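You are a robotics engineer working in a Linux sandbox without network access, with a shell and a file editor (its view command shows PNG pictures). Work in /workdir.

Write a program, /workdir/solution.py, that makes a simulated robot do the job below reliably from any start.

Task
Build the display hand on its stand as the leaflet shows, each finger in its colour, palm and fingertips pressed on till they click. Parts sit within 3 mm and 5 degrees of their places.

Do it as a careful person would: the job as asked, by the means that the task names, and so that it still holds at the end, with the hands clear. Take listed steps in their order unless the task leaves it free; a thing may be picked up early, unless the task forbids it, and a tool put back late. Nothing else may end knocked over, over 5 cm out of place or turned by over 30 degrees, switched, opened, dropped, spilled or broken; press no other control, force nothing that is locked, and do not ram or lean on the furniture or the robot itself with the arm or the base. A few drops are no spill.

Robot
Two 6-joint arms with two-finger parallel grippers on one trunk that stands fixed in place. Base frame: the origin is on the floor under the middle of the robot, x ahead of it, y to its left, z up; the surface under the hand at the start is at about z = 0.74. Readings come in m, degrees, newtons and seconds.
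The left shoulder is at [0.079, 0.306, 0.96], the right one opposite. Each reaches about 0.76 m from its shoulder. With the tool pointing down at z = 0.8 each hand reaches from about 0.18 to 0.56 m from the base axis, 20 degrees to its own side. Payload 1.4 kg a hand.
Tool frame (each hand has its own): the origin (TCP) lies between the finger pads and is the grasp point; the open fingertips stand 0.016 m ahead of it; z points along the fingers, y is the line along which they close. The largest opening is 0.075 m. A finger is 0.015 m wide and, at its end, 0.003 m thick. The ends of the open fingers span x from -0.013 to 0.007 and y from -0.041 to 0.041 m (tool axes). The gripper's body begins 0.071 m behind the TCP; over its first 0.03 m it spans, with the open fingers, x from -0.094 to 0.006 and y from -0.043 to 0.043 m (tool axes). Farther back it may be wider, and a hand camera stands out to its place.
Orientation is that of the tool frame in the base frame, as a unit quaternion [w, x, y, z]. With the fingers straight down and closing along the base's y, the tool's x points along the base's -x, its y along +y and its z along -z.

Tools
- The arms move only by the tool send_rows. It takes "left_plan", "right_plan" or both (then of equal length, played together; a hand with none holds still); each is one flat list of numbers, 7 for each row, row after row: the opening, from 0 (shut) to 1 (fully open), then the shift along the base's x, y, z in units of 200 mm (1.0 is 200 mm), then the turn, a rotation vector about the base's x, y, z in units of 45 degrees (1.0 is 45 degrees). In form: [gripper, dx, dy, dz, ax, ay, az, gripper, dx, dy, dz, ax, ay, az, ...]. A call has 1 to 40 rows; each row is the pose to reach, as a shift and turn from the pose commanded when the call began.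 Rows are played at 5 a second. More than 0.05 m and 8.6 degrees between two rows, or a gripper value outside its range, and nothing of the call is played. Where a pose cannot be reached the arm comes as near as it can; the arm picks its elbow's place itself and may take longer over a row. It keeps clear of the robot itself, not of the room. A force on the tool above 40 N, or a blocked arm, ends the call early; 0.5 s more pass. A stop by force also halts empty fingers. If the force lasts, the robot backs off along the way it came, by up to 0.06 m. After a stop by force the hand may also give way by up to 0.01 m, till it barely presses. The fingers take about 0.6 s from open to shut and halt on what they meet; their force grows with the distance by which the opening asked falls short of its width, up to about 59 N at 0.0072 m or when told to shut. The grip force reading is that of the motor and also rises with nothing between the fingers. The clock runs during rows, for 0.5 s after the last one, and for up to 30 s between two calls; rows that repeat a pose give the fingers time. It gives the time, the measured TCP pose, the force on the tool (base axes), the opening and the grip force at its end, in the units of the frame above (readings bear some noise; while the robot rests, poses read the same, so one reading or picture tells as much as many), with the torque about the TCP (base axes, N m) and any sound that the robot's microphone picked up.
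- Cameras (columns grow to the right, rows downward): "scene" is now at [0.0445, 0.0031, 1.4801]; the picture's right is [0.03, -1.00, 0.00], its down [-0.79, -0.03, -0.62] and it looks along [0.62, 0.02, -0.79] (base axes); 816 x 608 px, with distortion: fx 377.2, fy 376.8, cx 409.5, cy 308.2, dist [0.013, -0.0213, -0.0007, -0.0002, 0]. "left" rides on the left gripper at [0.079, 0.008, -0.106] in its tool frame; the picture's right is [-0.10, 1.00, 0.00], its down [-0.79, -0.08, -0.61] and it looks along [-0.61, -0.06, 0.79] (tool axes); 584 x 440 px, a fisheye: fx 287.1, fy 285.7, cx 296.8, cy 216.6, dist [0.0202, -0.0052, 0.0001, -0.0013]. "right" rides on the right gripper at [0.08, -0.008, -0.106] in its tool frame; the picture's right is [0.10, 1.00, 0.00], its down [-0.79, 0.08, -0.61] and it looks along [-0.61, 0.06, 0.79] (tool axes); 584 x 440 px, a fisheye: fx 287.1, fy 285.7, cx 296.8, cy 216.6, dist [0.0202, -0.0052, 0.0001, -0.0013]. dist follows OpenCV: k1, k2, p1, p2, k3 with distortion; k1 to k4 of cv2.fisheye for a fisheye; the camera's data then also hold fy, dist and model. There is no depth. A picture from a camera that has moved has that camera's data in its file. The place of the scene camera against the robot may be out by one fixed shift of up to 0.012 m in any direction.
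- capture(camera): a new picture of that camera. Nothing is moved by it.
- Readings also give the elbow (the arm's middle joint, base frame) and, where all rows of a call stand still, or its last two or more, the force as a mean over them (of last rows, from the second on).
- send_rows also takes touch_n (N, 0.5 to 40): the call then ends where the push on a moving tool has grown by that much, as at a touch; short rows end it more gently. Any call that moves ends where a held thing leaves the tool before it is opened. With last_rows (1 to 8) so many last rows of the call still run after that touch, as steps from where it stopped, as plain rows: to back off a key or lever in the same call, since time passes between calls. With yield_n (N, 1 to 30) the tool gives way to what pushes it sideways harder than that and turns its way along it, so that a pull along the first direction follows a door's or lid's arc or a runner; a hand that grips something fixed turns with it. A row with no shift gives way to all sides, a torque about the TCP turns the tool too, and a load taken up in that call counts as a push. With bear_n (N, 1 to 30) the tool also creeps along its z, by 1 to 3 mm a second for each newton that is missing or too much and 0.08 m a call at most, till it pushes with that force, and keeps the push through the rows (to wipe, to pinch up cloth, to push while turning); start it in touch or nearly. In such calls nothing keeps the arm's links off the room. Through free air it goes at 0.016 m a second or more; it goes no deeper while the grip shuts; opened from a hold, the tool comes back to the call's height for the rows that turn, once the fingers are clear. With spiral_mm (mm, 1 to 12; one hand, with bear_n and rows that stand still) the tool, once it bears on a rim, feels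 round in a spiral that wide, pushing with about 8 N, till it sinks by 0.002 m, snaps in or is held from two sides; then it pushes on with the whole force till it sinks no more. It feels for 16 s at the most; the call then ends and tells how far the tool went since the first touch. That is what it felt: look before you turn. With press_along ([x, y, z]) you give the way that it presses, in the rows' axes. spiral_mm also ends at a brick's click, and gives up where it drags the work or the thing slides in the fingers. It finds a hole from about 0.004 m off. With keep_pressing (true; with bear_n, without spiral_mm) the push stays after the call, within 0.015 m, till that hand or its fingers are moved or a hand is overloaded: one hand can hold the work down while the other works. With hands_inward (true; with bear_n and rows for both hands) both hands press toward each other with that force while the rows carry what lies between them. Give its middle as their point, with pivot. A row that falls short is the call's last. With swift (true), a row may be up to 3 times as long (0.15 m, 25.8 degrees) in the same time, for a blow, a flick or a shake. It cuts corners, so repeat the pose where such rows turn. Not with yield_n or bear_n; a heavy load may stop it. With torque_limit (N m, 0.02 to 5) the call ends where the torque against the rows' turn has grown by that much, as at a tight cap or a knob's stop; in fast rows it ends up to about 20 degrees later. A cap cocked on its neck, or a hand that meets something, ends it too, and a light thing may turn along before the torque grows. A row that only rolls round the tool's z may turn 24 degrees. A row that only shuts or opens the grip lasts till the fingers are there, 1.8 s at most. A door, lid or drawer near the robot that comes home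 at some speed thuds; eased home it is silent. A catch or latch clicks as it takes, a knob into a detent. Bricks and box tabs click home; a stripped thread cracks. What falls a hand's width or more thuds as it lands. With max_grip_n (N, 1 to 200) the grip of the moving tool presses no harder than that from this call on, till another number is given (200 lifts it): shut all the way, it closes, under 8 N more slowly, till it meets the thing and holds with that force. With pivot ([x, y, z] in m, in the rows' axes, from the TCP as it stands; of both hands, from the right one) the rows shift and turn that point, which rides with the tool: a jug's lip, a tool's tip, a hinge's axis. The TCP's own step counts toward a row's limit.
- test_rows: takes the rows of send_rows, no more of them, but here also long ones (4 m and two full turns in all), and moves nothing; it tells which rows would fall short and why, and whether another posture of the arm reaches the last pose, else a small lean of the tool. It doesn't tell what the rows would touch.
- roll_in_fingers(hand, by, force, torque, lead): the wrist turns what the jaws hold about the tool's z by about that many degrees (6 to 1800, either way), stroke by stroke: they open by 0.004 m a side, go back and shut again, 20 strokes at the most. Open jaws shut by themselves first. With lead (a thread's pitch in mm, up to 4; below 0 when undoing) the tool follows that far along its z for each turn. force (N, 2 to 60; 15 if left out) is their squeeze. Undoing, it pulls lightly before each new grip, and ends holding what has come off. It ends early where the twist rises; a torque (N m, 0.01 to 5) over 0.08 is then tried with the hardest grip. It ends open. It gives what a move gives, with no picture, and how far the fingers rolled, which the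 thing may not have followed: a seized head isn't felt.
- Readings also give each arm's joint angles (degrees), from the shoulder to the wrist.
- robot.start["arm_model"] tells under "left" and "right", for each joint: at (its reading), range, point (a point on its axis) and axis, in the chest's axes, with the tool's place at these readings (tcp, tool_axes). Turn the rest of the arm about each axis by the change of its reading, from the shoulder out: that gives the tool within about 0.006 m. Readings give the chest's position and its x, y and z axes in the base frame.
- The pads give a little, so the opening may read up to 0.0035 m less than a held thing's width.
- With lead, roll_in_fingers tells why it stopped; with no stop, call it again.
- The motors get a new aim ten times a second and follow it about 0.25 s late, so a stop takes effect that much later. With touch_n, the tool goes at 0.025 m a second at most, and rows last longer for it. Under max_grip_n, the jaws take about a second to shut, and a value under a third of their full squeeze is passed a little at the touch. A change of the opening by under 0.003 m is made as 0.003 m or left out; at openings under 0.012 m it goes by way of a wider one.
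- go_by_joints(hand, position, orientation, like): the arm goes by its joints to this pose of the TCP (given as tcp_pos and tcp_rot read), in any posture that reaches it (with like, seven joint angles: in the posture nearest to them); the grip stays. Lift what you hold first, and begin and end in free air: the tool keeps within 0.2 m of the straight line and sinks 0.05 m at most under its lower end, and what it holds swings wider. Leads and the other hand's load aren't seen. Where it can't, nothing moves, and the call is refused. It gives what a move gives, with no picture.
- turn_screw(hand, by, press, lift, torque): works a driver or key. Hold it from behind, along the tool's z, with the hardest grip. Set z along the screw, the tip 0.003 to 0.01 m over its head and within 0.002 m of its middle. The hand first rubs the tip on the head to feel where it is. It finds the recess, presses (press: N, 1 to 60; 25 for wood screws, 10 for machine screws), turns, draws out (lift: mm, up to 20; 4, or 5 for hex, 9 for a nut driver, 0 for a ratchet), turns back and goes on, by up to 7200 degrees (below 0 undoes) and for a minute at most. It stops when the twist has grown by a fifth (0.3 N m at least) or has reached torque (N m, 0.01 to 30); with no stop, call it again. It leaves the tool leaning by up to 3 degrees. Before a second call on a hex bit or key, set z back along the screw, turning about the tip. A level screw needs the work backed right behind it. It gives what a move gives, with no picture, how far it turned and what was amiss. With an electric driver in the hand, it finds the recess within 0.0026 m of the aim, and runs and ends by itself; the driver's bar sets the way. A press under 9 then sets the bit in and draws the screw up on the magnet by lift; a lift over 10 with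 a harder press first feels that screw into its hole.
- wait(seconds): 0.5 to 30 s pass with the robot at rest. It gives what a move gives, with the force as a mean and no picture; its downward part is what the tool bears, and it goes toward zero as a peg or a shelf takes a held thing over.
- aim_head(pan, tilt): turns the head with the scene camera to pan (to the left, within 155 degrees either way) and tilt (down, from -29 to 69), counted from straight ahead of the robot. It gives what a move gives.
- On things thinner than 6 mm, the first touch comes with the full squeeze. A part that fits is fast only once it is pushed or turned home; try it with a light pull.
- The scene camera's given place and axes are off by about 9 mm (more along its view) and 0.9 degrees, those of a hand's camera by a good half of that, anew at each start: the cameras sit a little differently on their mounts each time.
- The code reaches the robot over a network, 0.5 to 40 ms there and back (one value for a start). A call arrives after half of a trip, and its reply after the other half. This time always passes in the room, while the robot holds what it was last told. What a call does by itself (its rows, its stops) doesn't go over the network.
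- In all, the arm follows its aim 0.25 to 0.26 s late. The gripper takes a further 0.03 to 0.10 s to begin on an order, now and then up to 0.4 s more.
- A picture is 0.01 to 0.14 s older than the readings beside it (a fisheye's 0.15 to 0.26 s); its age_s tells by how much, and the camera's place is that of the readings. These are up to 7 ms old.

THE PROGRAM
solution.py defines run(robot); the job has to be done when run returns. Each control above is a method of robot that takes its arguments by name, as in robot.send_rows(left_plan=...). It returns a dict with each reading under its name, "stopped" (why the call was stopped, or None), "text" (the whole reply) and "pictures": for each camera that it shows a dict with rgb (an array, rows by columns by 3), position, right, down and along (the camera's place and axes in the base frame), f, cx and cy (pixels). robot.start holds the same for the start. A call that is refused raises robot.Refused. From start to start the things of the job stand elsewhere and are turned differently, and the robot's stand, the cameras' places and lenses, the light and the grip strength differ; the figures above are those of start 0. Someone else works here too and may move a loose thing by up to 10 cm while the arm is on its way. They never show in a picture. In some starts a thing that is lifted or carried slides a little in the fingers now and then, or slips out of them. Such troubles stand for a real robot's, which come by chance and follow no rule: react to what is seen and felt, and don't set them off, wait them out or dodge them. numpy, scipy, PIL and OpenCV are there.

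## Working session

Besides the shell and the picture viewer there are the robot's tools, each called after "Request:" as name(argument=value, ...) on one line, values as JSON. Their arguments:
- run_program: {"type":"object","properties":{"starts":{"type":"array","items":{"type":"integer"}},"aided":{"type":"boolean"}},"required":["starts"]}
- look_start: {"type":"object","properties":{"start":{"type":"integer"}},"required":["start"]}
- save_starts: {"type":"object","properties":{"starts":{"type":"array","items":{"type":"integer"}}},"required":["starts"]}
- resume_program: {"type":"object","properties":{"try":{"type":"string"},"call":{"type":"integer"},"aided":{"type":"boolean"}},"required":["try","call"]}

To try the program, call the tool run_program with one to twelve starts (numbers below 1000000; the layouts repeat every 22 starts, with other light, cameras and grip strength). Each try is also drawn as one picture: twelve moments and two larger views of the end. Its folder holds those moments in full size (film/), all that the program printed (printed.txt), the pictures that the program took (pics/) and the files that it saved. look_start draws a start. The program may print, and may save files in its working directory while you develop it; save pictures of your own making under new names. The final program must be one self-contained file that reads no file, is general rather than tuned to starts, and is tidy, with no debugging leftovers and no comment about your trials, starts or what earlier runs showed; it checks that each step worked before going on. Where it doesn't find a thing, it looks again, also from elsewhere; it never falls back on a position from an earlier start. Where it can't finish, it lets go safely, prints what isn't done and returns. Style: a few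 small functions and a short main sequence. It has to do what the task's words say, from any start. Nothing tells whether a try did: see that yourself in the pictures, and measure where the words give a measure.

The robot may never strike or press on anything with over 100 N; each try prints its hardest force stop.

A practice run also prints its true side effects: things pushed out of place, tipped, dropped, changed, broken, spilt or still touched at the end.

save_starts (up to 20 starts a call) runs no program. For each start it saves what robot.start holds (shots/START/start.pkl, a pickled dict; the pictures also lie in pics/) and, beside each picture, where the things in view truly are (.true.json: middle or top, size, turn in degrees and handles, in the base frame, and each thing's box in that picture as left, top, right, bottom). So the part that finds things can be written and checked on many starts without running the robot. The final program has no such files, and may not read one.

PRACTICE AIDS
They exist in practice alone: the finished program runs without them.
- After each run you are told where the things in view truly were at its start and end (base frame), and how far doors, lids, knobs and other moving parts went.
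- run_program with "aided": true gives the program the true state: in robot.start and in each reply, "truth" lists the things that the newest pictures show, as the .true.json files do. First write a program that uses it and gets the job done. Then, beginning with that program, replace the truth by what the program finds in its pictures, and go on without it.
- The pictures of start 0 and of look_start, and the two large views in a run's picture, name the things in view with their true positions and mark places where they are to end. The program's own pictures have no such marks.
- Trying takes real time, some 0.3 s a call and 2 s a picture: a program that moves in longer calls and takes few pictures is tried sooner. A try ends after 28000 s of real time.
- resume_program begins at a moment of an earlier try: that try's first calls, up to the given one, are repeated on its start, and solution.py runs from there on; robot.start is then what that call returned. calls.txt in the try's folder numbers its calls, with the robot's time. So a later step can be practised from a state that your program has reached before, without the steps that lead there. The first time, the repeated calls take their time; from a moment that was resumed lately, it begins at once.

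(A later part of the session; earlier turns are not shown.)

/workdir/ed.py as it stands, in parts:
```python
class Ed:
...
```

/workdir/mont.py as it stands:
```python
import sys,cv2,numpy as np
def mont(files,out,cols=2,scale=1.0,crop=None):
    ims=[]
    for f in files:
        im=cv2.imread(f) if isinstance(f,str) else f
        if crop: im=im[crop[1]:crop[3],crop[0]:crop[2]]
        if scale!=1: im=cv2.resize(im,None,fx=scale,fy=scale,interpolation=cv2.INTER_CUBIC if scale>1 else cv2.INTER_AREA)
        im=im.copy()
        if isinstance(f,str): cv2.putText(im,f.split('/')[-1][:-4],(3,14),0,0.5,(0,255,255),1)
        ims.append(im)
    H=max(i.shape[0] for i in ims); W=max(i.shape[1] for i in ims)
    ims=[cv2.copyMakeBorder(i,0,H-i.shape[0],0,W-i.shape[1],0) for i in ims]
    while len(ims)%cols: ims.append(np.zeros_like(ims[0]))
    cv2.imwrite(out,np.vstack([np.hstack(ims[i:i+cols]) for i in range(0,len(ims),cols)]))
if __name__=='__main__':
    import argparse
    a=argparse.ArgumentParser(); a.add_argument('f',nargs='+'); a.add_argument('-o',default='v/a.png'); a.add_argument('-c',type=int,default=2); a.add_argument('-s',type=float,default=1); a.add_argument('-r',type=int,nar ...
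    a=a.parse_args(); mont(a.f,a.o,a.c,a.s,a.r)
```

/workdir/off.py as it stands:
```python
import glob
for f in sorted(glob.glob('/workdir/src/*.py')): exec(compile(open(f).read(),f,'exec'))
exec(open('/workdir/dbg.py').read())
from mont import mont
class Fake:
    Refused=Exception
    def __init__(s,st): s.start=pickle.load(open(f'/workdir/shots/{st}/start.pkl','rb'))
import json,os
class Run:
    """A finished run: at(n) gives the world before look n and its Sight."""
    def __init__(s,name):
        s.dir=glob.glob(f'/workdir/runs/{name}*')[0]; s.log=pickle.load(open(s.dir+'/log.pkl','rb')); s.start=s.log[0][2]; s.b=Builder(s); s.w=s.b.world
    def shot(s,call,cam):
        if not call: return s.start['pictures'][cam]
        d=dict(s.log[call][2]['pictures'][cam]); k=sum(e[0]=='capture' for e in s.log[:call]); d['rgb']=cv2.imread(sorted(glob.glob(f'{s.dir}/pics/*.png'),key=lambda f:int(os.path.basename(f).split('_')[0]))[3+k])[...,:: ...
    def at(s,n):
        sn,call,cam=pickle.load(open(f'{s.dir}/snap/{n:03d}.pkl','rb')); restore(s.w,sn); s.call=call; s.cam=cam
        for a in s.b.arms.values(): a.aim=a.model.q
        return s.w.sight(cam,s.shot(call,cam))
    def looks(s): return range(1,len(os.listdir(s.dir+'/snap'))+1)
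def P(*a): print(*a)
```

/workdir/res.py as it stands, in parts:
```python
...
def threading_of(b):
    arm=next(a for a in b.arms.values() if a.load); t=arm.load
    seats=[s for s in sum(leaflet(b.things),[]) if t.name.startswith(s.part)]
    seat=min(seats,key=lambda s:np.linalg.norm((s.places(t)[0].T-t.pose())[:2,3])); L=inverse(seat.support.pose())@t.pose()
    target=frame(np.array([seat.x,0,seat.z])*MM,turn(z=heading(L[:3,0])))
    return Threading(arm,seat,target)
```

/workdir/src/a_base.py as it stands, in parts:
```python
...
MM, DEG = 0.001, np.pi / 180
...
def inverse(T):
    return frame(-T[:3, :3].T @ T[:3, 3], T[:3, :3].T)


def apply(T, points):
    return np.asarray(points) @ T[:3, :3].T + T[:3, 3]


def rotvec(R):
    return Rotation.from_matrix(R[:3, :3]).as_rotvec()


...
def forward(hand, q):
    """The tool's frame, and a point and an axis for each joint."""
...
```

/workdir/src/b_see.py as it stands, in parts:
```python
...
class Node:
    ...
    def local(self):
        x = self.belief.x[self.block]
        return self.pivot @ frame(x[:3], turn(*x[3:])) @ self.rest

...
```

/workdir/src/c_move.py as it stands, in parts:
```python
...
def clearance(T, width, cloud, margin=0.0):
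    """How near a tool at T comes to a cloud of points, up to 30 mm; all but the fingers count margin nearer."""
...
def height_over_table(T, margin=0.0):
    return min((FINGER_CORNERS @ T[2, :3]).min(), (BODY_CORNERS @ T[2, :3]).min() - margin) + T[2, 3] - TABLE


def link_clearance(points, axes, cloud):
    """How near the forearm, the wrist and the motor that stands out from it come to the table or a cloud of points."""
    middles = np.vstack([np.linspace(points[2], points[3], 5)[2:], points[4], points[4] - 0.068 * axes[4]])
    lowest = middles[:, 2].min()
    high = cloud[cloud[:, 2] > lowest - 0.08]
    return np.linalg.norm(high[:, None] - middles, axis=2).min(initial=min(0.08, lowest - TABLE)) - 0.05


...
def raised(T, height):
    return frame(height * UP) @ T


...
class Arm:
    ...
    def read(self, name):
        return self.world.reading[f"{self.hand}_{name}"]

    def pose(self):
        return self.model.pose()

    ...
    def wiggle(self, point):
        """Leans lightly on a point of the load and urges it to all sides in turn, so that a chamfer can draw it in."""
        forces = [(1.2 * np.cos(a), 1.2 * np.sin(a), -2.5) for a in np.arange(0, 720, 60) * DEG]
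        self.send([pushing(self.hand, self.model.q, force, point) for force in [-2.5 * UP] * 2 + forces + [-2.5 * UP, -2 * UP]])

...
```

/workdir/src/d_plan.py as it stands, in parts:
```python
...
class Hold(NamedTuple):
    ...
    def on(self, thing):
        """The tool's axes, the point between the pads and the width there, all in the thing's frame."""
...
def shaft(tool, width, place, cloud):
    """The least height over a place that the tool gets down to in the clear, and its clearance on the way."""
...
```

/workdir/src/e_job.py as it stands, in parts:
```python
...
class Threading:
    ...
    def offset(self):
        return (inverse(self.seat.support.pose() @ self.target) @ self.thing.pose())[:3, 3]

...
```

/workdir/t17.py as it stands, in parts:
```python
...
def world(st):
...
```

```bash
cd /workdir; cat src/b_see.py | tail -n +331
```

```text
class Sight:
    """Finds the things in one picture and corrects the filter by their outlines."""

    def __init__(self, world, picture, camera, screens):
        self.world, self.belief, self.things = world, world.belief, list(world.things.values())
        self.picture, self.camera, self.screens = picture, camera, screens
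        self.fits, self.expected = {}, set()

    def colour(self, thing):
        """Seen from below, a held fingertip lies in the gripper's shade."""
        shaded = thing.colour == "blue" and thing.parent is self.camera.parent and thing.middle()[2] > self.camera.pose()[2, 3]
        return "dark" if shaded else thing.colour

    def solids_in_view(self):
        view = inverse(self.camera.pose())
        placed = [(thing, view @ thing.pose()) for thing in self.things if thing.known and not thing.lost]
        return [(thing, solid, T) for thing, T in placed for solid in thing.solids] + [(None, *s) for s in self.screens]

    def contour(self, thing, T, solids):
        """The unhidden part of a thing's outline at T, and what share of the whole that is."""
        pieces = [(s, self.picture.outline(apply(T, s.corners))) for s in thing.solids if not s.shiny]
        X, uv, normals = (np.vstack(column) for column in zip(*(piece for _, piece in pieces)))
        owner = np.concatenate([np.full(len(piece[0]), thing.solids.index(s)) for s, piece in pieces])
        seen, outer = self.picture.shows(uv), np.ones(len(uv), bool)
        if seen.any():
            rays, depth = self.picture.rays(uv + 2 * normals), np.linalg.norm(X, axis=1)
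            for index, solid in enumerate(thing.solids if not thing.round else []):
                outer &= (owner == index) | np.isinf(solid.entered_at(inverse(T)[:3, 3], rays @ T[:3, :3]))
            nearest, alike = np.full(len(uv), np.inf), np.zeros(len(uv), bool)
            for other, solid, S in solids:
                middle = apply(S, solid.middle)
                if other is not thing and (middle @ middle - (rays @ middle).max() ** 2) < solid.reach ** 2:
                    entry = solid.entered_at(inverse(S)[:3, 3], rays @ S[:3, :3])
                    colour = "white" if solid.shiny else other.colour if other else "dark"
                    alike[entry < nearest], nearest = colour == self.colour(thing), np.minimum(nearest, entry)
            seen &= ~alike & (nearest > depth + 1 * MM)
        seen &= outer
        return X[seen], uv[seen], normals[seen], seen.sum() / max(outer.sum(), 1)

    def relative(self, thing):
        view = inverse(self.camera.pose())
        return view @ thing.pose(), adjoint(view) @ (thing.twists() - self.camera.twists())

    def sight_roughly(self, ignored):
        """Looks for each thing, the largest first, as far around its place as the filter leaves open."""
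        eye, found, solids = self.camera.pose()[:3, 3], [], self.solids_in_view()
        known = [thing for thing in self.things if thing.known and not thing.lost and thing not in ignored]
        for thing in sorted(known, key=lambda t: np.linalg.norm(t.middle() - eye) / t.solids[0].reach):
            T, J = self.relative(thing)
            X, uv, normals, share = self.contour(thing, T, solids)
            if share < 0.3 or len(uv) < 12 or np.linalg.norm(T[:3, 3]) > (0.55 if self.picture.fisheye else 2):
                continue
            if share > 0.7:
                self.expected.add(thing)
            G = self.picture.slopes(np.tile(X.mean(0), (2, 1)), np.eye(2)) @ J
            doubt = np.sqrt(np.linalg.eigvalsh(G @ self.belief.P @ G.T)[1])
            score, shift = self.picture.match(self.colour(thing), uv, normals, np.clip(3.5 * doubt, 2, 60))
            if score > (0.55 if doubt > 3 else 0.4) and (share > 0.55 or doubt < 3):
                found.append(thing)
                if doubt > 1:
                    weight = (1 + 0.015 * np.ptp(uv, axis=0).max()) ** -2
                    self.belief.fuse((self.belief.x, self.belief.P), weight * G.T @ G, weight * G.T @ shift)
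                    solids = self.solids_in_view()
        return found

    def evidence(self, colour, X, uv, normals, reach):
        """What the edges near an outline say of its twist, allowing for an unknown blur and shift; and their fit."""
        offsets = self.picture.edges(colour, uv, normals, reach)
        trust = np.where((apply(self.camera.pose(), X)[:, 2] < TABLE + 3 * MM) & (colour == "dark"), 0.2, 1)
        weights = trust * np.nan_to_num(1 / (1 + (offsets / (0.4 * reach)) ** 2) ** 2)
        A = np.hstack([self.picture.slopes(X, normals), normals, np.ones((len(X), 1))])
        weighted = A.T * weights / 0.5 ** 2
        H, b = weighted @ A + np.diag([0] * 6 + [0.2 ** -2] * 3), weighted @ np.nan_to_num(offsets)
        K = H[:6, 6:] @ np.linalg.inv(H[6:, 6:])
        return H[:6, :6] - K @ H[6:, :6], b[:6] - K @ b[6:], weights.sum() / trust.sum()

    def sight_closely(self, things, prior, reaches=(5, 3, 2, 2)):
        for reach in reaches:
            H, b, solids, self.fits = np.zeros_like(prior[1]), np.zeros_like(prior[0]), self.solids_in_view(), {}
            for thing in things:
                T, J = self.relative(thing)
                X, uv, normals, _ = self.contour(thing, T, solids)
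                if len(uv) >= 10:
                    Ht, bt, self.fits[thing] = self.evidence(self.colour(thing), X, uv, normals, reach)
                    H, b = H + J.T @ Ht @ J, b + J.T @ bt
            self.belief.fuse(prior, H, b)

    def try_pose(self, thing, T, solids):
        """Slides and spins a pose on the table till its outline lies on the picture's edges."""
        view = inverse(self.camera.pose())
        for reach in (4, 3, 2, 2):
            X, uv, normals, share = self.contour(thing, view @ T, solids)
            if share < 0.55 or len(uv) < 10:
                return 0, T
            H, b, fit = self.evidence(thing.colour, X, uv, normals, reach)
            pivot = frame(apply(T, thing.solids[0].middle))
            J = adjoint(view @ pivot)[:, [0, 1, 2, 5]]
            x = np.linalg.solve(J.T @ H @ J + np.diag([1e4, 1e4, 1e5, 30]), J.T @ b)
            T = pivot @ frame(x[:3], turn(z=x[3])) @ inverse(pivot) @ T
        return fit if sample(self.picture.mask("wood"), uv[None] + 4 * normals).mean() > 0.4 else 0, T

    def candidates(self, thing):
        """(fit, pose) for each patch of its colour that could be this thing on the table, and isn't the leaflet or a fitted part."""
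        camera, solids = self.camera.pose(), self.solids_in_view()
        rests, out = thing.resting_poses(), []
        elsewhere = self.world.cloud(*(other for other in self.things if other.parent is None or other.bearer() is thing)) - camera[:3, 3]
        for middle, area in self.picture.blobs(thing.colour):
            ray = camera[:3, :3] @ self.picture.rays(middle)
            span = (TABLE + thing.height / 2 - camera[2, 3]) / min(ray[2], -1e-3)
            spot, size = camera[:3, 3] + span * ray, thing.solids[0].reach / span * self.picture.focal[0]
            if not (0.25 < area / size ** 2 < 8 and 0.1 < spot[0] < 0.9 and abs(spot[1]) < 0.75):
                continue
            if np.linalg.norm(np.cross(elsewhere, ray), axis=1).min(initial=1) < 8 * MM:
                continue
            guesses = []
            for rest in rests:
                T = frame(np.r_[spot[:2], 0]) @ rest
                _, uv, normals, share = self.contour(thing, inverse(camera) @ T, [])
                if share > 0.55:
                    score, shift = self.picture.match(thing.colour, uv, normals, np.ceil(0.3 * size))
                    ray = camera[:3, :3] @ self.picture.rays(middle + shift)
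                    moved = camera[:3, 3] + (spot[2] - camera[2, 3]) / ray[2] * ray
                    guesses.append((score, frame(moved - spot) @ T))
            guesses = sorted((g for g in guesses if g[0] > 0.4), key=lambda g: -g[0])[:6]
            out += sorted((self.try_pose(thing, T, solids) for _, T in guesses), key=lambda c: -c[0])[:1]
        return out

    def recover(self, missing):
        """Gives patches that nothing explains to the missing things that they fit best."""
        offers = [(fit, thing, T) for thing in missing for fit, T in self.candidates(thing) if fit > 0.55]
        near = lambda thing, T: 0.1 * min(np.linalg.norm((thing.pose() - T)[:2, 3]), 0.2) / 0.2 * thing.known
        found = []
        for fit, thing, T in sorted(offers, key=lambda o: near(*o[1:]) - o[0]):
            spot = apply(T, thing.solids[0].middle)
            if thing.name == "stand" and thing.known:
                if np.linalg.norm(thing.middle() - spot) > 0.15:
                    continue
                T = T @ frame(R=turn(z=np.pi * (T[:3, 0] @ thing.pose()[:3, 0] < 0)))
            if thing not in found and all(np.linalg.norm(other.middle() - spot) > 0.75 * (other.radius + thing.radius)
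                                          for other in self.things if other.known and not other.lost and other.bearer() is not thing):
                T[2, 3] = TABLE - (thing.solids[0].corners @ T[2, :3]).min()
                thing.lay(T, 20)
                found.append(thing)
        return found

    def reconsider(self, thing):
        """Tries the other ways in which a round thing may lie."""
        spot, solids = frame(thing.middle() * (1, 1, 0)), self.solids_in_view()
        tried = [self.try_pose(thing, T, solids) for T in [thing.pose()] + [spot @ T for T in thing.resting_poses()[::3]]]
        scores = [fit - np.linalg.norm(apply(T, thing.solids[0].middle) - thing.middle()) / 0.05 for fit, T in tried]
        fit, T = tried[np.argmax(scores)]
        if fit > 0.6 and max(scores) > scores[0] + 0.1:
            thing.lay(T, 3)
        return fit > 0.6

    def sight_all(self, state, shifted=(), ignored=()):
        """Corrects the filter from a state, allowing for some things to have shifted; gives those that show."""
        self.belief.x, self.belief.P = state[0].copy(), state[1].copy()
        for thing in shifted:
            thing.unsettle(4)
        prior, found = self.belief.state(), self.sight_roughly(ignored)
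        self.sight_closely(found, prior)
        return found

    def misfits(self, least):
        return {thing for thing in self.things if self.fits.get(thing, thing not in self.expected) < least}

    def study(self):
        """Corrects the filter by all that shows, looks for what is missing, and tells how well each thing fits."""
        state = self.belief.state()
        found, doubtful = self.sight_all(state), self.misfits(0.45)
        if doubtful:
            bearers = {t.bearer() for t in doubtful} - {t.bearer() for t, fit in self.fits.items() if fit > 0.6}
            found = self.sight_all(state, doubtful | bearers)
            ignored = self.misfits(0.45) | self.misfits(0.6) & doubtful
            self.sight_all(state, doubtful - ignored | bearers & {t.bearer() for t in doubtful - ignored}, ignored)
        fits, again = self.fits, []
        for thing in self.things:
            if thing in self.expected and thing.parent is None:
                thing.lost = thing not in found
                if thing in found and thing.may_have_toppled and fits.get(thing, 0) < 0.75 and self.reconsider(thing):
                    again.append(thing)
        again += self.recover([thing for thing in self.things if thing.lost or not thing.known])
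        self.sight_closely(again, self.belief.state(), (3, 2))
        self.fits = {**fits, **self.fits}
        for thing in self.fits:
            thing.unsettle(0.1)
        return self.fits

    def upright_card(self):
        """Points over the leaflet, whose foot is the lower edge of a large white patch at the back."""
        mask = cv2.morphologyEx((self.picture.mask("white") > 0.5).astype(np.uint8), cv2.MORPH_CLOSE, np.ones((5, 5)))
        cv2.drawContours(mask, cv2.findContours(mask, cv2.RETR_EXTERNAL, cv2.CHAIN_APPROX_SIMPLE)[0], -1, 1, -1)
        mask = cv2.morphologyEx(mask, cv2.MORPH_OPEN, np.ones((61, 31)))
        camera = self.camera.pose()
        rays = self.picture.rays(np.argwhere(mask[:-1, ::4] > mask[1:, ::4])[:, ::-1] * (4.0, 1)) @ camera[:3, :3].T
        feet = camera[:3, 3] + rays * (TABLE - camera[2, 3]) / rays[:, 2:]
        feet = feet[(feet[:, 0] > 0.55) & (feet[:, 0] < 0.95) & (abs(feet[:, 1]) < 0.7)]
        return (feet[:, None] + np.arange(0, 0.26, 0.01)[:, None] * UP).reshape(-1, 3)

    def measure_mount(self, width):
        """Corrects a hand camera's place on its gripper by the outline of the two open fingers."""
        at = np.arange(0.1, len(FINGER) - 1, 0.125)
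        steps = np.diff(FINGER, axis=0)[at.astype(int)]
        points = (FINGER[at.astype(int)] + steps * (at % 1)[:, None]) * MM + (0, width / 2, 0)
        points, steps = np.vstack([points, points * (1, -1, 1)]), np.vstack([-steps, steps * (1, -1, 1)])
        prior, view = self.belief.state(), inverse(self.camera.local())
        X, _, normals = self.picture.along(apply(view, points), steps @ view[:3, :3].T)
        shifts = np.mgrid[-16:17:2, -16:17:2, -20:21:2].reshape(3, -1).T * MM
        uv = self.picture.pixels(X[::2] - (shifts @ view[:3, :3].T)[:, None])
        light = np.minimum(cv2.GaussianBlur(self.picture.hsv[2], (0, 0), 1.5), 0.6)
        scores = (sample(light, uv + 3 * normals[::2]) - sample(light, uv - 3 * normals[::2])).mean(1)
        self.belief.x[self.camera.block][:3] += shifts[(scores - 0.4 * np.linalg.norm(shifts, axis=1)).argmax()]
        for reach in (5, 3, 2, 2):
            view = inverse(self.camera.local())
            H, b, fit = self.evidence("dark", *self.picture.along(apply(view, points), steps @ view[:3, :3].T), reach)
            J = adjoint(inverse(self.camera.pose())) @ (self.camera.parent.twists() - self.camera.twists())
            self.belief.fuse(prior, J.T @ H @ J, J.T @ b)
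        return fit


def kit(belief):
    """All things of the job, by name."""
    things = [Thing(belief, "stand", "dark", STAND_SHAPE), Thing(belief, "cuff", "teal", CUFF_SHAPE),
              Thing(belief, "wrist ring", "dark", RING_SHAPE), Thing(belief, "palm", "white", PALM_SHAPE)]
    for colour, (_, _, lengths) in DIGITS.items():
        things += [Thing(belief, f"{kind} {colour} segment", colour, [bead(diameter, length, 2)])
                   for kind, diameter, length in zip(("long", "short"), (20.8, 19.05), lengths)]
    things += [Thing(belief, f"fingertip {n + 1}", "blue", TIP_SHAPE) for n in range(len(DIGITS))]
    return {thing.name: thing for thing in things}


def tool_reading(reading, hand):
    w, x, y, z = reading[hand + "_tcp_rot"]
    return frame(reading[hand + "_tcp_pos"], Rotation.from_quat([x, y, z, w]).as_matrix())


def joint_reading(reading, hand):
    """The joint angles, sharpened by the finer reading of the tool's position."""
    sign = -SIDE[hand]
    q = np.radians(np.delete(reading[hand + "_joint angles"], 2) - (0, 0, 0, 0, 90, 0)) * (sign, 1, 1, 1, sign, sign)
    T, points, axes = forward(hand, q)
    J = np.cross(axes, T[:3, 3] - points).T
    return q + J.T @ np.linalg.solve(J @ J.T + 0.02 * np.eye(3), reading[hand + "_tcp_pos"] - T[:3, 3])


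def camera_reading(shot):
    U, _, V = np.linalg.svd(np.array([shot["right"], shot["down"], shot["along"]]).T)
    return frame(shot["position"], U @ V)


class World:
    """All that is known of the things, the arms and the cameras."""

    def __init__(self, robot):
        self.robot, self.belief = robot, Belief()
        self.reading = start = robot.start
        shots = start["pictures"]
        self.things, self.fixtures = kit(self.belief), np.zeros((0, 3))
        self.gains = {name: white_balance(shot["rgb"]) for name, shot in shots.items()}
        self.cameras = {name: Node(self.belief) for name in shots}
        self.cameras["scene"].put(None, camera_reading(shots["scene"]), [10, 10, 10, 0.7, 0.7, 0.7])
        self.arms = {hand: ArmModel(self.belief, hand, joint_reading(start, hand)) for hand in SIDE}
        for hand, arm in self.arms.items():
            mount = inverse(tool_reading(start, hand)) @ camera_reading(shots[hand])
            self.cameras[hand].put(arm, mount, [5, 5, 5, 0.3, 0.3, 0.3])
            self.sight(hand, shots[hand]).measure_mount(start[hand + "_width"])

    def take(self, reading):
        self.reading = reading
        for hand, arm in self.arms.items():
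            q = joint_reading(reading, hand)
            if abs(q - arm.q).max() > 0.05 * DEG:
                arm.moved_to(q)

    def loose(self):
        """The parts that are still on the table."""
        return [thing for thing in self.things.values() if thing.parent is None and thing.name != "stand"]

    def cloud(self, *without):
        """Points all over the things that the arms have to keep clear of."""
        return np.vstack([self.fixtures] + [apply(t.pose(), t.skin) for t in self.things.values() if t.known and t not in without])

    def look(self, name):
        return self.sight(name).study()

    def sight(self, name, shot=None):
        shot = shot or self.robot.capture(camera=name)["pictures"][name]
        view = inverse(self.cameras[name].pose())
        screens = [(solid, view @ T) for hand, arm in self.arms.items() for solid, T in arm.solids(self.reading[hand + "_width"], hand == name)]
        return Sight(self, Picture(shot, self.gains[name]), self.cameras[name], screens)
```

```bash
cd /workdir; cat dbg.py dev.py | cut -c1-260
```

```text
import pickle,time,sys
np.set_printoptions(precision=2,suppress=True,linewidth=200)
def draw(s,scale=1.5):
    im=cv2.resize(np.clip(s.picture.rgb[...,::-1]*255,0,255).astype(np.uint8),None,fx=scale,fy=scale,interpolation=cv2.INTER_CUBIC)
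    so=s.solids_in_view()
    for t in s.things:
        if not t.known: continue
        X,uv,n,sh=s.contour(t,s.relative(t)[0],so)
        c=(0,0,255) if t.lost else (0,255,255) if t in s.fits else (255,0,255)
        for u in uv: cv2.circle(im,tuple(map(int,np.round((u+.5)*scale-.5))),0,c,-1)
        if len(uv): cv2.putText(im,'%.2f'%s.fits.get(t,0),(int(uv[:,0].max()*scale)+2,int(uv[:,1].mean()*scale)),0,.35,c,1)
    return im
HCOL={.034:'long orange segment',.031:'long red segment',.018:'short red segment',.036:'long yellow segment',.022:'short yellow segment',.032:'long green segment',.019:'short green segment',.025:'long purple segment',.015:'short purple segment'}
def true_map(truth,w):
    out={}
    for t in truth:
        n=t['name']; c=np.array(t['centre'])
        if 'segment' in n: n=HCOL.get(t['size'][2])
        if n=='hand stand': n='stand'
        if n=='fingertip':
            c2=[x for x in w.things.values() if x.colour=='blue' and x.known]
            n=min(c2,key=lambda x:np.linalg.norm(x.middle()-c)).name if c2 else None
        if n in w.things: out[n]=t
    return out
def centre(t):
    P=np.vstack([s.corners for s in t.solids]); return apply(t.pose(),(P.min(0)+P.max(0))/2)
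def compare(truth,w):
    m={n:t for n,t in true_map(truth,w).items() if w.things[n].known}
    A=np.array([centre(w.things[n]) for n in m]); B=np.array([t['centre'] for t in m.values()])
    ok=np.linalg.norm(A-B-np.median(A-B,0),axis=1)<.025
    a,b=A[ok,:2]-A[ok,:2].mean(0),B[ok,:2]-B[ok,:2].mean(0); th=np.arctan2((a[:,0]*b[:,1]-a[:,1]*b[:,0]).sum(),(a*b).sum())
    G=frame(np.r_[B[ok,:2].mean(0),0],turn(z=th))@frame(np.r_[-A[ok,:2].mean(0),0]); e=(apply(G,A)-B)/MM; out={}
    for (n,t),x in zip(m.items(),e):
        T=G@w.things[n].pose(); y=None
        if n in('stand','palm'): y=wrap(heading(T[:3,0])-t['yaw']*DEG,np.pi if n=='stand' else 2*np.pi)/DEG
        if 'tip' in n: y=wrap(heading(T[:3,2])-t['yaw']*DEG)/DEG if abs(T[2,2])<.5 else 999
        out[n]=(x,y)
    return out,G
def zoom(s,t,scale=4,T=None,pad=14):
    X,uv,n,sh=s.contour(t,s.relative(t)[0] if T is None else T,s.solids_in_view()); o=s.picture.edges(t.colour,uv,n,2)
    a=np.maximum(uv.min(0)-pad,0).astype(int); b=(uv.max(0)+pad).astype(int)
    im=cv2.resize(np.clip(s.picture.rgb[a[1]:b[1],a[0]:b[0],::-1]**.7*255,0,255).astype(np.uint8),None,fx=scale,fy=scale,interpolation=cv2.INTER_CUBIC)
    P=lambda u:tuple(map(int,np.round((u-a+.5)*scale-.5)))
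    for u,m,e in zip(uv,n,o):
        if np.isnan(e): cv2.circle(im,P(u),1,(0,0,255),-1)
        else: cv2.line(im,P(u),P(u+m*e*5),(0,255,0)); cv2.circle(im,P(u),0,(255,255,255),-1)
    return im
def snap(w):
    pn=lambda p:None if p is None else p.name if isinstance(p,Thing) else p.hand
    node=lambda n:{k:(pn(v) if k=='parent' else v) for k,v in vars(n).items() if k not in('belief','solids','skin','failures')}
    return dict(x=w.belief.x.copy(),P=w.belief.P.copy(),things={k:node(t) for k,t in w.things.items()},cams={k:node(t) for k,t in w.cameras.items()},arms={h:{k:v for k,v in vars(a).items() if k!='belief'} for h,a in w.arms.items()},
        rest={k:(v if k!='reading' else {a:b for a,b in v.items() if a!='pictures'}) for k,v in vars(w).items() if k not in('robot','belief','things','cameras','arms')})
def restore(w,s):
    for k,v in s["things"].items():
        if "judged_from" in v: v["may_have_toppled"]=v.pop("judged_from")>0
    w.belief.x,w.belief.P=s['x'].copy(),s['P'].copy(); vars(w).update(s['rest'])
    for h in w.arms: vars(w.arms[h]).update(s['arms'][h])
    for D,S in((w.things,s['things']),(w.cameras,s['cams'])):
        for k,n in D.items(): vars(n).update(S[k]); n.parent=w.things.get(n.parent) or w.arms.get(n.parent)

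# ---- development harness
import pickle,time,sys,traceback,os
def P(*a):
    with open('out.txt','a') as f: print(*a,file=f)
class Tap:
    def __init__(s,robot): s.r=robot; s.start=robot.start; s.Refused=robot.Refused; s.log=[('start',None,robot.start)]; s.n=0; s.truth=robot.start.get('truth'); s.real=0
    def __getattr__(s,name):
        def f(**kw):
            t=time.time(); r=getattr(s.r,name)(**kw); s.real+=time.time()-t; s.n+=1
            if 'truth' in r and r['truth']: s.truth=r['truth']
            s.log.append((name,kw,{k:({c:{a:b for a,b in p.items() if a!='rgb'} for c,p in v.items()} if k=='pictures' else v) for k,v in r.items()}))
            extra=[l for l in r['text'].split('\n') if l and not l.startswith(('t:','left_','right_','chest','head','stops so','stopped in')) and 'joints allow' not in l]
            if name!='capture' and (extra or r['stopped']): P('  !',s.n,r['stopped'],extra)
            return r
        return f
LOOKS=[0]; VERB=[1]; TAP=[None]; SAVE=[True]
W=[None]; _sight=World.sight
def sight(s,*a,**k): W[0]=s; return _sight(s,*a,**k)
World.sight=sight
_study=Sight.study
def study(s,*a,**k):
    arm=s.camera.parent; pre=arm.pose() if arm else None; held=[t for t in s.things if isinstance(t.parent,ArmModel) and arm in(None,t.parent)]; h0=[t.local() for t in held]
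    os.makedirs('snap',exist_ok=True); pickle.dump((snap(W[0]),TAP[0].n,arm.hand if arm else 'scene'),open(f'snap/{LOOKS[0]+1:03d}.pkl','wb'))
    f=_study(s,*a,**k); LOOKS[0]+=1; s.LAST=f; globals()['LAST']=s
    if SAVE[0]: os.makedirs('see',exist_ok=True); cv2.imwrite(f'see/{LOOKS[0]:03d}.jpg',draw(s),[1,85])
    if OBSERVE: collect(s,.3)
    if VERB[0]:
        d=inverse(pre)@arm.pose() if arm else np.eye(4); lost=[t.name for t in s.things if t.lost or not t.known]
        P(f'  look {LOOKS[0]} call {TAP[0].n}',arm.hand[0] if arm else 's',len(f),'min %.2f'%min(f.values(),default=0),'d %.1f %.2f'%(np.linalg.norm(d[:3,3])/MM,np.linalg.norm(rotvec(d))/DEG),
          *[f"held {f.get(t,0):.2f} d{(t.local()-T)[:3,3]/MM} {rotvec(t.local()@inverse(T))/DEG}" for t,T in zip(held,h0)],*(['lost',lost] if lost else []))
    return f
Sight.study=study; OBSERVE=False
_shift=Arm.shift
def shift(s,c):
    q=s.model.q; r=_shift(s,c)
    if VERB[0]>1: P('    shift',c/DEG,'got',(s.model.q-q)/DEG)
    return r
Arm.shift=shift
def true_of(w,t):
    tr=TAP[0].truth
    if not tr: return None
    c=centre(t); kind={'stand':'hand stand'}.get(t.name,t.name.split()[-1] if 'tip' not in t.name else 'fingertip')
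    o=[x for x in tr if kind in x['name']]
    if not o: return None
    return min(o,key=lambda x:np.linalg.norm(np.array(x['centre'])-c))
def tell(w,*ts):
    for t in ts:
        x=true_of(w,t)
        if x: P('   true',t.name,np.array(x['centre'])*1000,'yaw',x['yaw'],'tilt',x['tilt'],'z',np.array(x['foot_top_z'])*1000,'| est-true',(centre(t)-x['centre'])*1000,'tilt %.1f'%(np.arccos(np.clip(t.pose()[2,2],-1,1))/DEG))
def wrapm(cls,name,before=None,after=None):
    f=getattr(cls,name)
    def g(s,*a,**k):
        if before: before(s,*a,**k)
        try: r=f(s,*a,**k)
        except Slipped: P(f'  SLIP in {name} call',TAP[0].n); raise
        if after: after(s,r,*a,**k)
        return r
    setattr(cls,name,g)
def gs(g): return f"{g.hand[0]}{g.hold.lean}"+(f'/{g.hold.skew}' if g.hold.skew else '')
def after_carry(s,r,m,seat=None):
    t=m.thing
    if seat and t.parent is seat.support: P('  SEATED',t.name,(t.local()[:3,3]/MM-(seat.x,0,seat.z)),'call',TAP[0].n)
    else: P('  NOW',t.name,t.middle(),t.pose()[:3,2],'lost' if t.lost else '')
    tell(s.world,t)
wrapm(Builder,'carry',lambda s,m,seat=None:P('MOVE',m.thing.name,gs(m.grip),'seat %d'%seat.x if seat else 'stop'+str(m.put.place.T[:2,3])+('up' if m.put.place.T[2,2]>.5 else 'lying'),'cost %.1f %.1f h %.0f'%(m.take.cost,m.put.cost,m.put.height/MM),'from',m.thi
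wrapm(Builder,'drag',lambda s,t,a,*r:P('DRAG',t.name,a.hand,t.middle(),'call',TAP[0].n),lambda s,r,t,*a:P('  NOW',t.middle(),t.lost))
wrapm(Builder,'free',lambda s,t:P('FREE',t.name,t.middle(),'call',TAP[0].n))
wrapm(Builder,'unseen',None,lambda s,r,p:P('  UNSEEN' if r else '  seen',[t.name for t in r],'z',np.array([t.local()[2,3] for t in p])/MM,'fit',np.array([LAST.fits.get(t,0) for t in p])))
wrapm(Builder,'overview',lambda s:P(' OVERVIEW',[t.name for t in s.things.values() if t.lost or not t.known]))
wrapm(Builder,'take',None,lambda s,r,a,m:P('  took' if r else '  NOT TAKEN','width',a.span))
wrapm(Threading,'attempt',None,lambda s,r,a,l:P('  in' if r else '  MISS',a,s.offset()/MM,s.arm.read('wrist_force')))
wrapm(Threading,'align',lambda s,a:globals().update(THR=s))
wrapm(Arm,'dip',None,lambda s,r,*a:P('   dip',THR.offset()/MM-(0,0,THR.seat.entry)))
wrapm(Arm,'wiggle',None,lambda s,r,*a:P('   wiggle',THR.offset()/MM-(0,0,THR.seat.entry)))
wrapm(Arm,'press',lambda s,*a:globals().update(N0=TAP[0].n),lambda s,r,*a:P('   click',r,'pushes',TAP[0].n-N0))
_run=globals().get('EXPERIMENT') or run
def run(robot):
    tap=TAP[0]=Tap(robot); t0=time.time()
    try: _run(tap); P('END',W[0] and [t.name for t in W[0].loose()])
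    except Exception: P(traceback.format_exc()); print(traceback.format_exc()[-600:])
    P('real %.0f in calls %.0f calls %d looks %d'%(time.time()-t0,tap.real,tap.n,LOOKS[0])); pickle.dump(tap.log,open('log.pkl','wb'))
    if OBSERVE: pickle.dump({k:[(vars(o[0]),o[1].name,*o[2:]) for o in v] for k,v in OBS.items()},open('obs.pkl','wb'))
```

```bash
cd /workdir; cut -c1-200 runs/028_start7/out.txt | head -70; ls runs/028_start7 runs/028_start7/see
```

```text
  look 1 call 443 r 1 min 0.59 d 0.0 0.00 held 0.59 d[-0.3  -0.21  0.19] [0.01 0.11 0.04]
  look 2 call 444 s 8 min 0.45 d 0.0 0.00 held 0.70 d[-0.26  0.02  0.22] [ 0.02 -0.97  0.08]
   dip [-0.72 -1.37  6.32]
   wiggle [-0.69 -1.75  5.65]
  ! 451 stopped in row 11 (right hand): the arm was blocked (hand on something outside); the commanded pose is now the measured one []
   click False pushes 5
  MISS (0, 0) [-0.7  -0.74 -0.72] [3.3, -1.6, 0.1]
  look 3 call 453 r 1 min 0.73 d 1.3 0.21 held 0.00 d[ 0.   -0.01  0.02] [ 0.   -0.01  0.02]
  look 4 call 454 s 8 min 0.47 d 0.0 0.00 held 0.84 d[-0.24  0.    0.19] [-0.01 -0.44  0.04]
   dip [ 0.37 -0.76 -4.24]
  ! 460 stopped in row 11 (right hand): the arm was blocked (hand on something outside); the commanded pose is now the measured one []
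   click False pushes 5
  MISS (0, 0) [ 0.58 -0.25  3.9 ] [7.6, -0.6, 3.9]
  look 5 call 462 r 2 min 0.57 d 1.2 0.14 held 0.57 d[0.14 0.02 0.13] [-0.04  0.22  0.04]
  look 6 call 463 s 8 min 0.50 d 0.0 0.00 held 0.76 d[ 0.19 -0.03 -0.33] [-0.01 -0.15  0.04]
  look 7 call 465 r 1 min 0.46 d 0.0 0.01 held 0.46 d[ 0.05 -0.01 -0.1 ] [-0.02  0.05  0.07]
  look 8 call 466 s 7 min 0.50 d 0.0 0.00 held 0.68 d[ 0.02 -0.01 -0.08] [-0.   -0.37  0.05]
   dip [ 0.17  0.05 -2.44]
   wiggle [ 0.11 -0.85 -3.38]
  ! 472 stopped in row 11 (right hand): the arm was blocked (hand on something outside); the commanded pose is now the measured one []
   click False pushes 4
  MISS (0, 2.5) [ 0.75 -1.09  5.96] [4.5, -1.8, 3.4]
  look 9 call 474 r 1 min 0.87 d 0.3 0.04 held 0.00 d[-0.01  0.    0.01] [-0.   -0.01  0.  ]
  look 10 call 475 s 8 min 0.51 d 0.0 0.00 held 0.73 d[ 0.09 -0.    0.04] [-0.   -0.23  0.05]
  look 11 call 478 r 1 min 0.60 d 0.9 0.12 held 0.00 d[-0.03  0.    0.07] [-0.   -0.05  0.  ]
  look 12 call 479 s 8 min 0.47 d 0.0 0.00 held 0.83 d[-0.2  -0.03 -0.77] [ 0.   -0.83  0.14]
  look 13 call 484 r 1 min 0.77 d 1.0 0.14 held 0.00 d[0.05 0.   0.07] [-0.   -0.01  0.  ]
  look 14 call 485 s 7 min 0.50 d 0.0 0.00 held 0.85 d[ 0.32 -0.05 -0.59] [0.   0.07 0.23]
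   dip [-0.53 -0.8  -3.52]
   wiggle [-0.16  0.01 -5.1 ]
   click False pushes 2
  MISS (0, -2.5) [-0.31  0.11  5.59] [6.1, -0.4, 1.7]
  look 15 call 493 r 1 min 0.76 d 0.3 0.03 held 0.00 d[ 0.03 -0.   -0.1 ] [ 0.   -0.01 -0.  ]
  look 16 call 494 s 7 min 0.47 d 0.0 0.00 held 0.78 d[ 0.14 -0.03  0.07] [-0.01 -0.74  0.16]
  look 17 call 499 r 0 min 0.00 d 0.0 0.00 held 0.00 d[0. 0. 0.] [0. 0. 0.]
  look 18 call 500 s 7 min 0.48 d 0.0 0.00 held 0.83 d[-0.42 -0.04 -0.7 ] [-0.03  0.3   0.13]
  look 19 call 505 r 0 min 0.00 d 0.0 0.00 held 0.00 d[0. 0. 0.] [0. 0. 0.]
  look 20 call 506 s 6 min 0.71 d 0.0 0.00 held 0.79 d[ 0.4  -0.05 -0.28] [0.02 0.31 0.25]
   dip [ 0.46  0.51 -3.23]
   wiggle [-0.37  0.25 -4.65]
   click False pushes 2
  MISS (2.5, 0) [-2.54 -0.56  6.68] [4.9, -0.1, 1.4]
  look 21 call 516 r 0 min 0.00 d 0.0 0.00 held 0.00 d[0. 0. 0.] [0. 0. 0.]
  look 22 call 517 s 7 min 0.45 d 0.0 0.00 held 0.83 d[-0.15 -0.02  0.54] [ 0.   -0.34  0.17]
  look 23 call 519 r 1 min 0.69 d 0.6 0.09 held 0.00 d[-0.35 -0.   -0.09] [ 0.01 -0.04  0.02]
  look 24 call 520 s 7 min 0.47 d 0.0 0.00 held 0.88 d[-0.03 -0.04  1.43] [ 0.   -0.38  0.14]
  look 25 call 525 r 1 min 0.80 d 0.9 0.11 held 0.00 d[-0.01 -0.    0.06] [-0.    0.01  0.  ]
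  look 26 call 526 s 8 min 0.46 d 0.0 0.00 held 0.85 d[ 0.11 -0.04  0.41] [0.03 1.22 0.16]
   dip [-1.3  -0.52 -3.66]
   wiggle [-1.11 -1.23 -4.86]
   click False pushes 2
  MISS (-2.5, 0) [ 0.27 -1.07  5.49] [-7.8, -2.1, 4.2]
  look 27 call 537 r 2 min 0.43 d 0.8 0.21 held 0.00 d[-0.15  0.01  0.24] [0.   0.   0.01]
END []
real 229 in calls 215 calls 537 looks 27
runs/028_start7:
calls.txt
film
film.png
log.pkl
out.txt
pics
printed.txt
see
snap
solution.py

runs/028_start7/see:
001.jpg
002.jpg
003.jpg
004.jpg
005.jpg
006.jpg
007.jpg
008.jpg
009.jpg
010.jpg
011.jpg
012.jpg
013.jpg
014.jpg
015.jpg
016.jpg
017.jpg
018.jpg
019.jpg
020.jpg
021.jpg
022.jpg
023.jpg
024.jpg
025.jpg
026.jpg
027.jpg
```

```bash
cd /workdir; cat > t47.py <<'E'
exec(open('off.py').read())
exec(open('res.py').read())
R=Run('023_start7'); s=R.at(128); b=R.b
arm=b.arms['right']; t=next(t for t in b.things.values() if t.parent is arm.model); arm.load=t
th=threading_of(b); print(th.seat.x, th.offset()/MM, t.local()[:3,3]/MM, rotvec(inverse(t.local()))/DEG)
cloud=b.world.cloud(t); w=b.world.reading['right_width']; print(w)
P0=b.things['palm'].pose()
for h in (18,11,6,0):
    T=raised(th.seat.support.pose()@th.target,h*MM)@inverse(t.local())
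    print(h,clearance(T,w,cloud)/MM, [(n,round(clearance(T,w,apply(x.pose(),x.skin))/MM,1)) for n,x in b.things.items() if x is not t and clearance(T,w,apply(x.pose(),x.skin))<.012])
print(inverse(P0)@T)
for n,x in b.things.items():
    if 'tip' in n: print(n, apply(inverse(T)@x.pose(),[0,0,.021])/MM)
E
OMP_NUM_THREADS=1 python3 t47.py
```

```text
-12 [-0.39  1.2  23.98] [-10.37   0.5   14.18] [-135.89    3.6  -115.26]
0.0162
18 -1.6218889 [('palm', np.float32(3.4)), ('short green segment', np.float32(8.9)), ('short purple segment', np.float32(5.9)), ('fingertip 1', np.float32(-1.6)), ('fingertip 4', np.float32(-0.6))]
11 -2.0552323 [('palm', np.float32(3.4)), ('short yellow segment', np.float32(7.2)), ('short green segment', np.float32(3.8)), ('long purple segment', np.float32(10.6)), ('short purple segment', np.float32(1.0)), ('fingertip 1', np.float32(-2.1)), ('fingertip 4', np.float32(-1.0))]
6 -2.084691 [('palm', np.float32(3.4)), ('short yellow segment', np.float32(4.3)), ('short green segment', np.float32(0.5)), ('long purple segment', np.float32(6.3)), ('short purple segment', np.float32(-1.0)), ('fingertip 1', np.float32(-2.1)), ('fingertip 4', np.float32(-1.1))]
0 -2.9835355 [('palm', np.float32(3.4)), ('short yellow segment', np.float32(0.9)), ('long green segment', np.float32(9.2)), ('short green segment', np.float32(-1.8)), ('long purple segment', np.float32(2.2)), ('short purple segment', np.float32(-3.0)), ('fingertip 1', np.float32(-1.8)), ('fingertip 4', np.float32(-0.9))]
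[[-0.16 -0.   -0.99  0.  ]
 [ 0.05  1.   -0.01  0.  ]
 [ 0.99 -0.05 -0.16  0.14]
 [ 0.    0.    0.    1.  ]]
fingertip 1 [-13.91   0.04 -33.95]
fingertip 2 [-37.58   2.13  69.1 ]
fingertip 3 [ 6.16 -0.57 35.5 ]
fingertip 4 [  1.64  -0.92 -11.93]
fingertip 5 [33.82 -3.46  6.62]
```

```bash
cd /workdir; pkill -f t23.py; cat plan23.txt | tail -3 | cut -c1-200; cp -r src src_v4; python3 - <<'E'
from ed import Ed
e=Ed('src/d_plan.py')
e('''def shaft(tool, width, place, cloud):
    """The least height over a place that the tool gets down to in the clear, and its clearance on the way."""
''','''def shaft(tool, width, place, cloud, skin):
    """The least height over a place that the tool gets down to in the clear, and its clearance on the way.

    Open, it has to pass the thing's own skin as well as the cloud; shut, nothing else may lie between the fingers.
    """
''')
e('''        here = min(clearance(T, width + place.play, cloud, 3 * MM), height_over_table(T, 2 * MM))
''','''        here = min(clearance(T, width + place.play, np.vstack([cloud, skin]), 3 * MM), clearance(T, width, cloud),
                   height_over_table(T, 2 * MM))
''')
e('''    cloud = np.vstack([cloud, apply(place.T, thing.skin)])
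    cloud = cloud[np.linalg.norm((cloud - place.T[:3, 3])[:, :2], axis=1) < 0.25]
    found = {}
''','''    cloud = cloud[np.linalg.norm((cloud - place.T[:3, 3])[:, :2], axis=1) < 0.25]
    skin, found = apply(place.T, thing.skin), {}
''')
e('shaft(tool, hold.on(thing)[2], place, cloud)','shaft(tool, hold.on(thing)[2], place, cloud, skin)')
e('link_clearance(*forward(arm.hand, low)[1:], cloud) > 0','link_clearance(*forward(arm.hand, low)[1:], np.vstack([cloud, skin])) > 0')
e=Ed('src/e_job.py')
e('''            self.arm.wiggle(mouth)
''','''            self.arm.wiggle(mouth)
        if self.offset()[2] > self.entry + 3 * MM:
            return False
''')
E
cat t23.py; (OMP_NUM_THREADS=1 python3 t23.py 7 2 10 3 0 1 5 6 8 9 11 > plan24a.txt 2>&1 &) ; (OMP_NUM_THREADS=1 python3 t23.py 17 18 19 20 21 12 13 14 15 16 4 > plan24b.txt 2>&1 &) ; sleep 300; cat plan24a.txt plan24b.txt | cut -c1-250
```

```text
16 50s | r:r40(1.2) sg:r0> 2:l60(1.2) 3:r80(1.3) 5:l90(1.5) 4:r-90~ 4:l80(1.2) 1:r110~ 1:l90(1.2)
17 31s | 5:l80(1.2) 4:r70(1.1) 2:l70(1.2) 1:r90(1.5) 3:l100~ 3:r90(1.2)
18 37s 3:r-70~ | sp:r40(1.3) 5:l80(1.1) 3:l70(1.3) 2:l-60(1.5) 1:r90(2.2) 4:l115/90~ 4:l80(1.2)
exec(open('off.py').read())
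def build(st):
    R=Fake(st); b=Builder(R); w=b.world
    for c in('scene','left','right','scene'): w.sight(c,R.start['pictures'][c]).study()
    w.fixtures=w.sight('scene',R.start['pictures']['scene']).upright_card()
    seen={}
    for c in('scene','left','right'):
        d=json.load(open(f'shots/{st}/pics/000_{c}.true.json'))
        for t in (d if isinstance(d,list) else d.get('things',d)): seen[tuple(t['centre'])]=t
    truth=list(seen.values()); _,G=compare(truth,w)
    for t in w.things.values():
        if t.known: t.lay(G@t.pose())
    for n,t in true_map(truth,w).items():
        th=w.things[n]
        if 'tip' in n and np.linalg.norm(th.middle()-t['centre'])>.03: continue
        Rm=turn(z=t['yaw']*DEG) if not th.round else turn(z=t['yaw']*DEG)@turn(y=np.pi/2) if t['tilt']>45 else np.eye(3)
        Pn=np.vstack([s.corners for s in th.solids]); T=frame(np.array(t['centre'])-Rm@((Pn.min(0)+Pn.max(0))/2),Rm); T[2,3]=TABLE-(th.solids[0].corners@Rm[2]).min(); th.lay(T)
    for a in w.arms.values(): w.belief.x[a.base]=0; w.belief.x[a.errors]=0
    b.area=ConvexHull([t.middle()[:2] for t in w.things.values() if t.known]).equations
    for t in w.things.values(): t.may_lie=True
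    return b
out=[]
def short(n): s=n.split(); return s[0][0]+s[1][0] if len(s)==3 else s[-1][0]
def carry(b,m,seat=None):
    g=m.grip; target=m.put.tool@inverse(m.take.tool)@m.take.place.T
    s=f"{short(m.thing.name)}:{g.hand[0]}{g.hold.lean}"+(f'/{g.hold.skew}' if g.hold.skew else '')
    if seat: m.thing.put(seat.support,inverse(seat.support.pose())@target,[0]*6); s+='(%.1f)'%m.cost
    else: m.thing.lay(m.put.place.T); s+='>' if m.put.place.T[2,2]>.5 else '~'
    if not seat or m.cost>1.2 or 'tip' in m.thing.name: out.append(s)
Builder.carry=carry
def drag(b,t,arm,st): out.append("DRAG %s %s %s %s"%(short(t.name),arm.hand[0],st[1][:3,2],(apply(st[1],16*MM*UP)-t.middle())*1000)); t.lay(frame((st[-1]-st[1])[:3,3]*.5)@t.pose())
Builder.drag=drag; Builder.check=lambda *a:True; Builder.overview=lambda s:0; Builder.view=lambda *a:0
if __name__=='__main__':
  for st in map(int,sys.argv[1:]):
    t0=time.time(); b=build(st); out.clear()
    try: b.clear_site()
    except Stuck as e: out.append('CLEAR '+str(e))
    out.append('|')
    for seats in leaflet(b.things):
        while b.empty(seats):
            try: b.do_step(seats)
            except Stuck as e:
                t=[t for t in b.world.loose() if t.name.startswith(b.empty(seats)[0].part)][0]; s=b.empty(seats)[0]
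                out.append('?'+short(t.name) if 'found' in str(e) else 'STUCK '+str(e)+str(t.middle())); t.put(s.support,inverse(s.support.pose())@s.places(t)[0].T,[0]*6); t.known=True; t.lost=False
    print(st,'%.0fs'%(time.time()-t0),' '.join(out),flush=True)
7 68s DRAG 3 r [-0.73 -0.18 -0.66] [0.  0.  1.7] 3:l90/210~ | 1:l70(1.2) 5:r-50(1.7) 4:l-60(1.5) 3:r80(4.2) 2:r-90~ 2:l70(1.2)
2 38s | 2:l-50(1.3) 4:r-50(1.4) 3:l-60(1.3) 1:r60(2.3) 5:r-50> 5:l0(0.3)
10 37s | 3:l90(1.9) 1:l80(1.1) 4:l60(1.4) 2:l-90~ 2:l60(1.3) ?5
3 61s 3:l90/300~ | 1:r60(1.3) 5:r80(1.4) 4:l-50(1.5) 3:r-50> 3:l10(0.4) 2:r60(2.4)
0 78s 4:r115/330~ | 1:l90(1.3) 5:r70(1.2) 2:l-50(1.8) 3:l-90~ 3:r70(1.3) 4:r100~ 4:r60(1.3)
17 69s | 5:l80(1.2) 4:r70(1.1) 2:l70(1.2) 1:r100~ 1:r70(1.2) 3:l100~ 3:l60(1.3)
18 64s 3:r-70~ | sp:r40(1.3) 5:l80(1.1) 3:l60(1.4) 2:l-60(1.5) 1:r90(2.7) 4:l115/90~ 4:l70(1.2)
19 70s 4:l-90~ | 3:l-50(1.5) 2:r80(1.1) 4:l-60(1.7) 1:l100~ 1:l70(1.3) 5:l115/90~ 5:r60(1.3)
```

```bash
cd /workdir; sleep 420; cat plan24a.txt plan24b.txt | cut -c1-250 | awk '!s[$1]++' | tail -n +6; ps aux | grep t23 | wc -l
```

```text
1 83s sr:l40> | r:r30(1.4) 1:l70(1.3) 3:r80(1.2) 2:l80(1.3) 4:r-90~ 4:r70(1.3) 5:l-50> 5:l20(0.8)
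5 62s | r:r30(1.3) p:r70(1.3) 5:l80(1.2) 3:l60(1.2) 1:r80(1.1) 4:r-90~ 4:l70(1.2) 2:l90/90~ 2:l70(1.1)
6 48s | sg:r30> 3:l60(1.1) 2:l60(1.2) 1:r80(1.2) 5:r60(1.8) 4:l90/270~ 4:l70(1.1)
8 56s DRAG 1 r [ 0.51 -0.24 -0.83] [ 9.63 -4.53  1.7 ] | sp:l40(1.6) 4:l70(1.2) 3:r60(1.4) 5:r60(1.6) 2:l60(1.7) 1:r115/90~ 1:l70(1.4)
9 100s | 1:l-50(1.4) 4:r80(1.1) 3:r70(2.1) 5:l90~ 5:r70(1.2) 2:l-90~ 2:r70(1.4)
17 69s | 5:l80(1.2) 4:r70(1.1) 2:l70(1.2) 1:r100~ 1:r70(1.2) 3:l100~ 3:l60(1.3)
18 64s 3:r-70~ | sp:r40(1.3) 5:l80(1.1) 3:l60(1.4) 2:l-60(1.5) 1:r90(2.7) 4:l115/90~ 4:l70(1.2)
19 70s 4:l-90~ | 3:l-50(1.5) 2:r80(1.1) 4:l-60(1.7) 1:l100~ 1:l70(1.3) 5:l115/90~ 5:r60(1.3)
20 124s | sr:l0> 4:r-50> 4:r20(0.9) 5:l90(1.2) 3:r60(1.2) 2:l-90~ 2:r70(1.2) 1:l130~ 1:l60(1.2)
21 220s p:r40> DRAG 3 r [ 0.67  0.17 -0.72] [10.32  2.59  1.7 ] DRAG 3 r [ 0.55 -0.07 -0.83] [10.55 -1.39  1.7 ] | sp:l40(1.2) 4:l80(1.1) 5:r90~ 5:r60(1.2) 2:r-50(2.1) 1:l100~ 1:l70(1.1) 3:r130~ 3:r70(1.1)
12 123s | sg:r20> 5:r80(1.1) 3:l60(1.3) 2:r80(1.3) 4:l-90~ 4:r70(1.2) 1:r-50> 1:l30(0.7)
3
```

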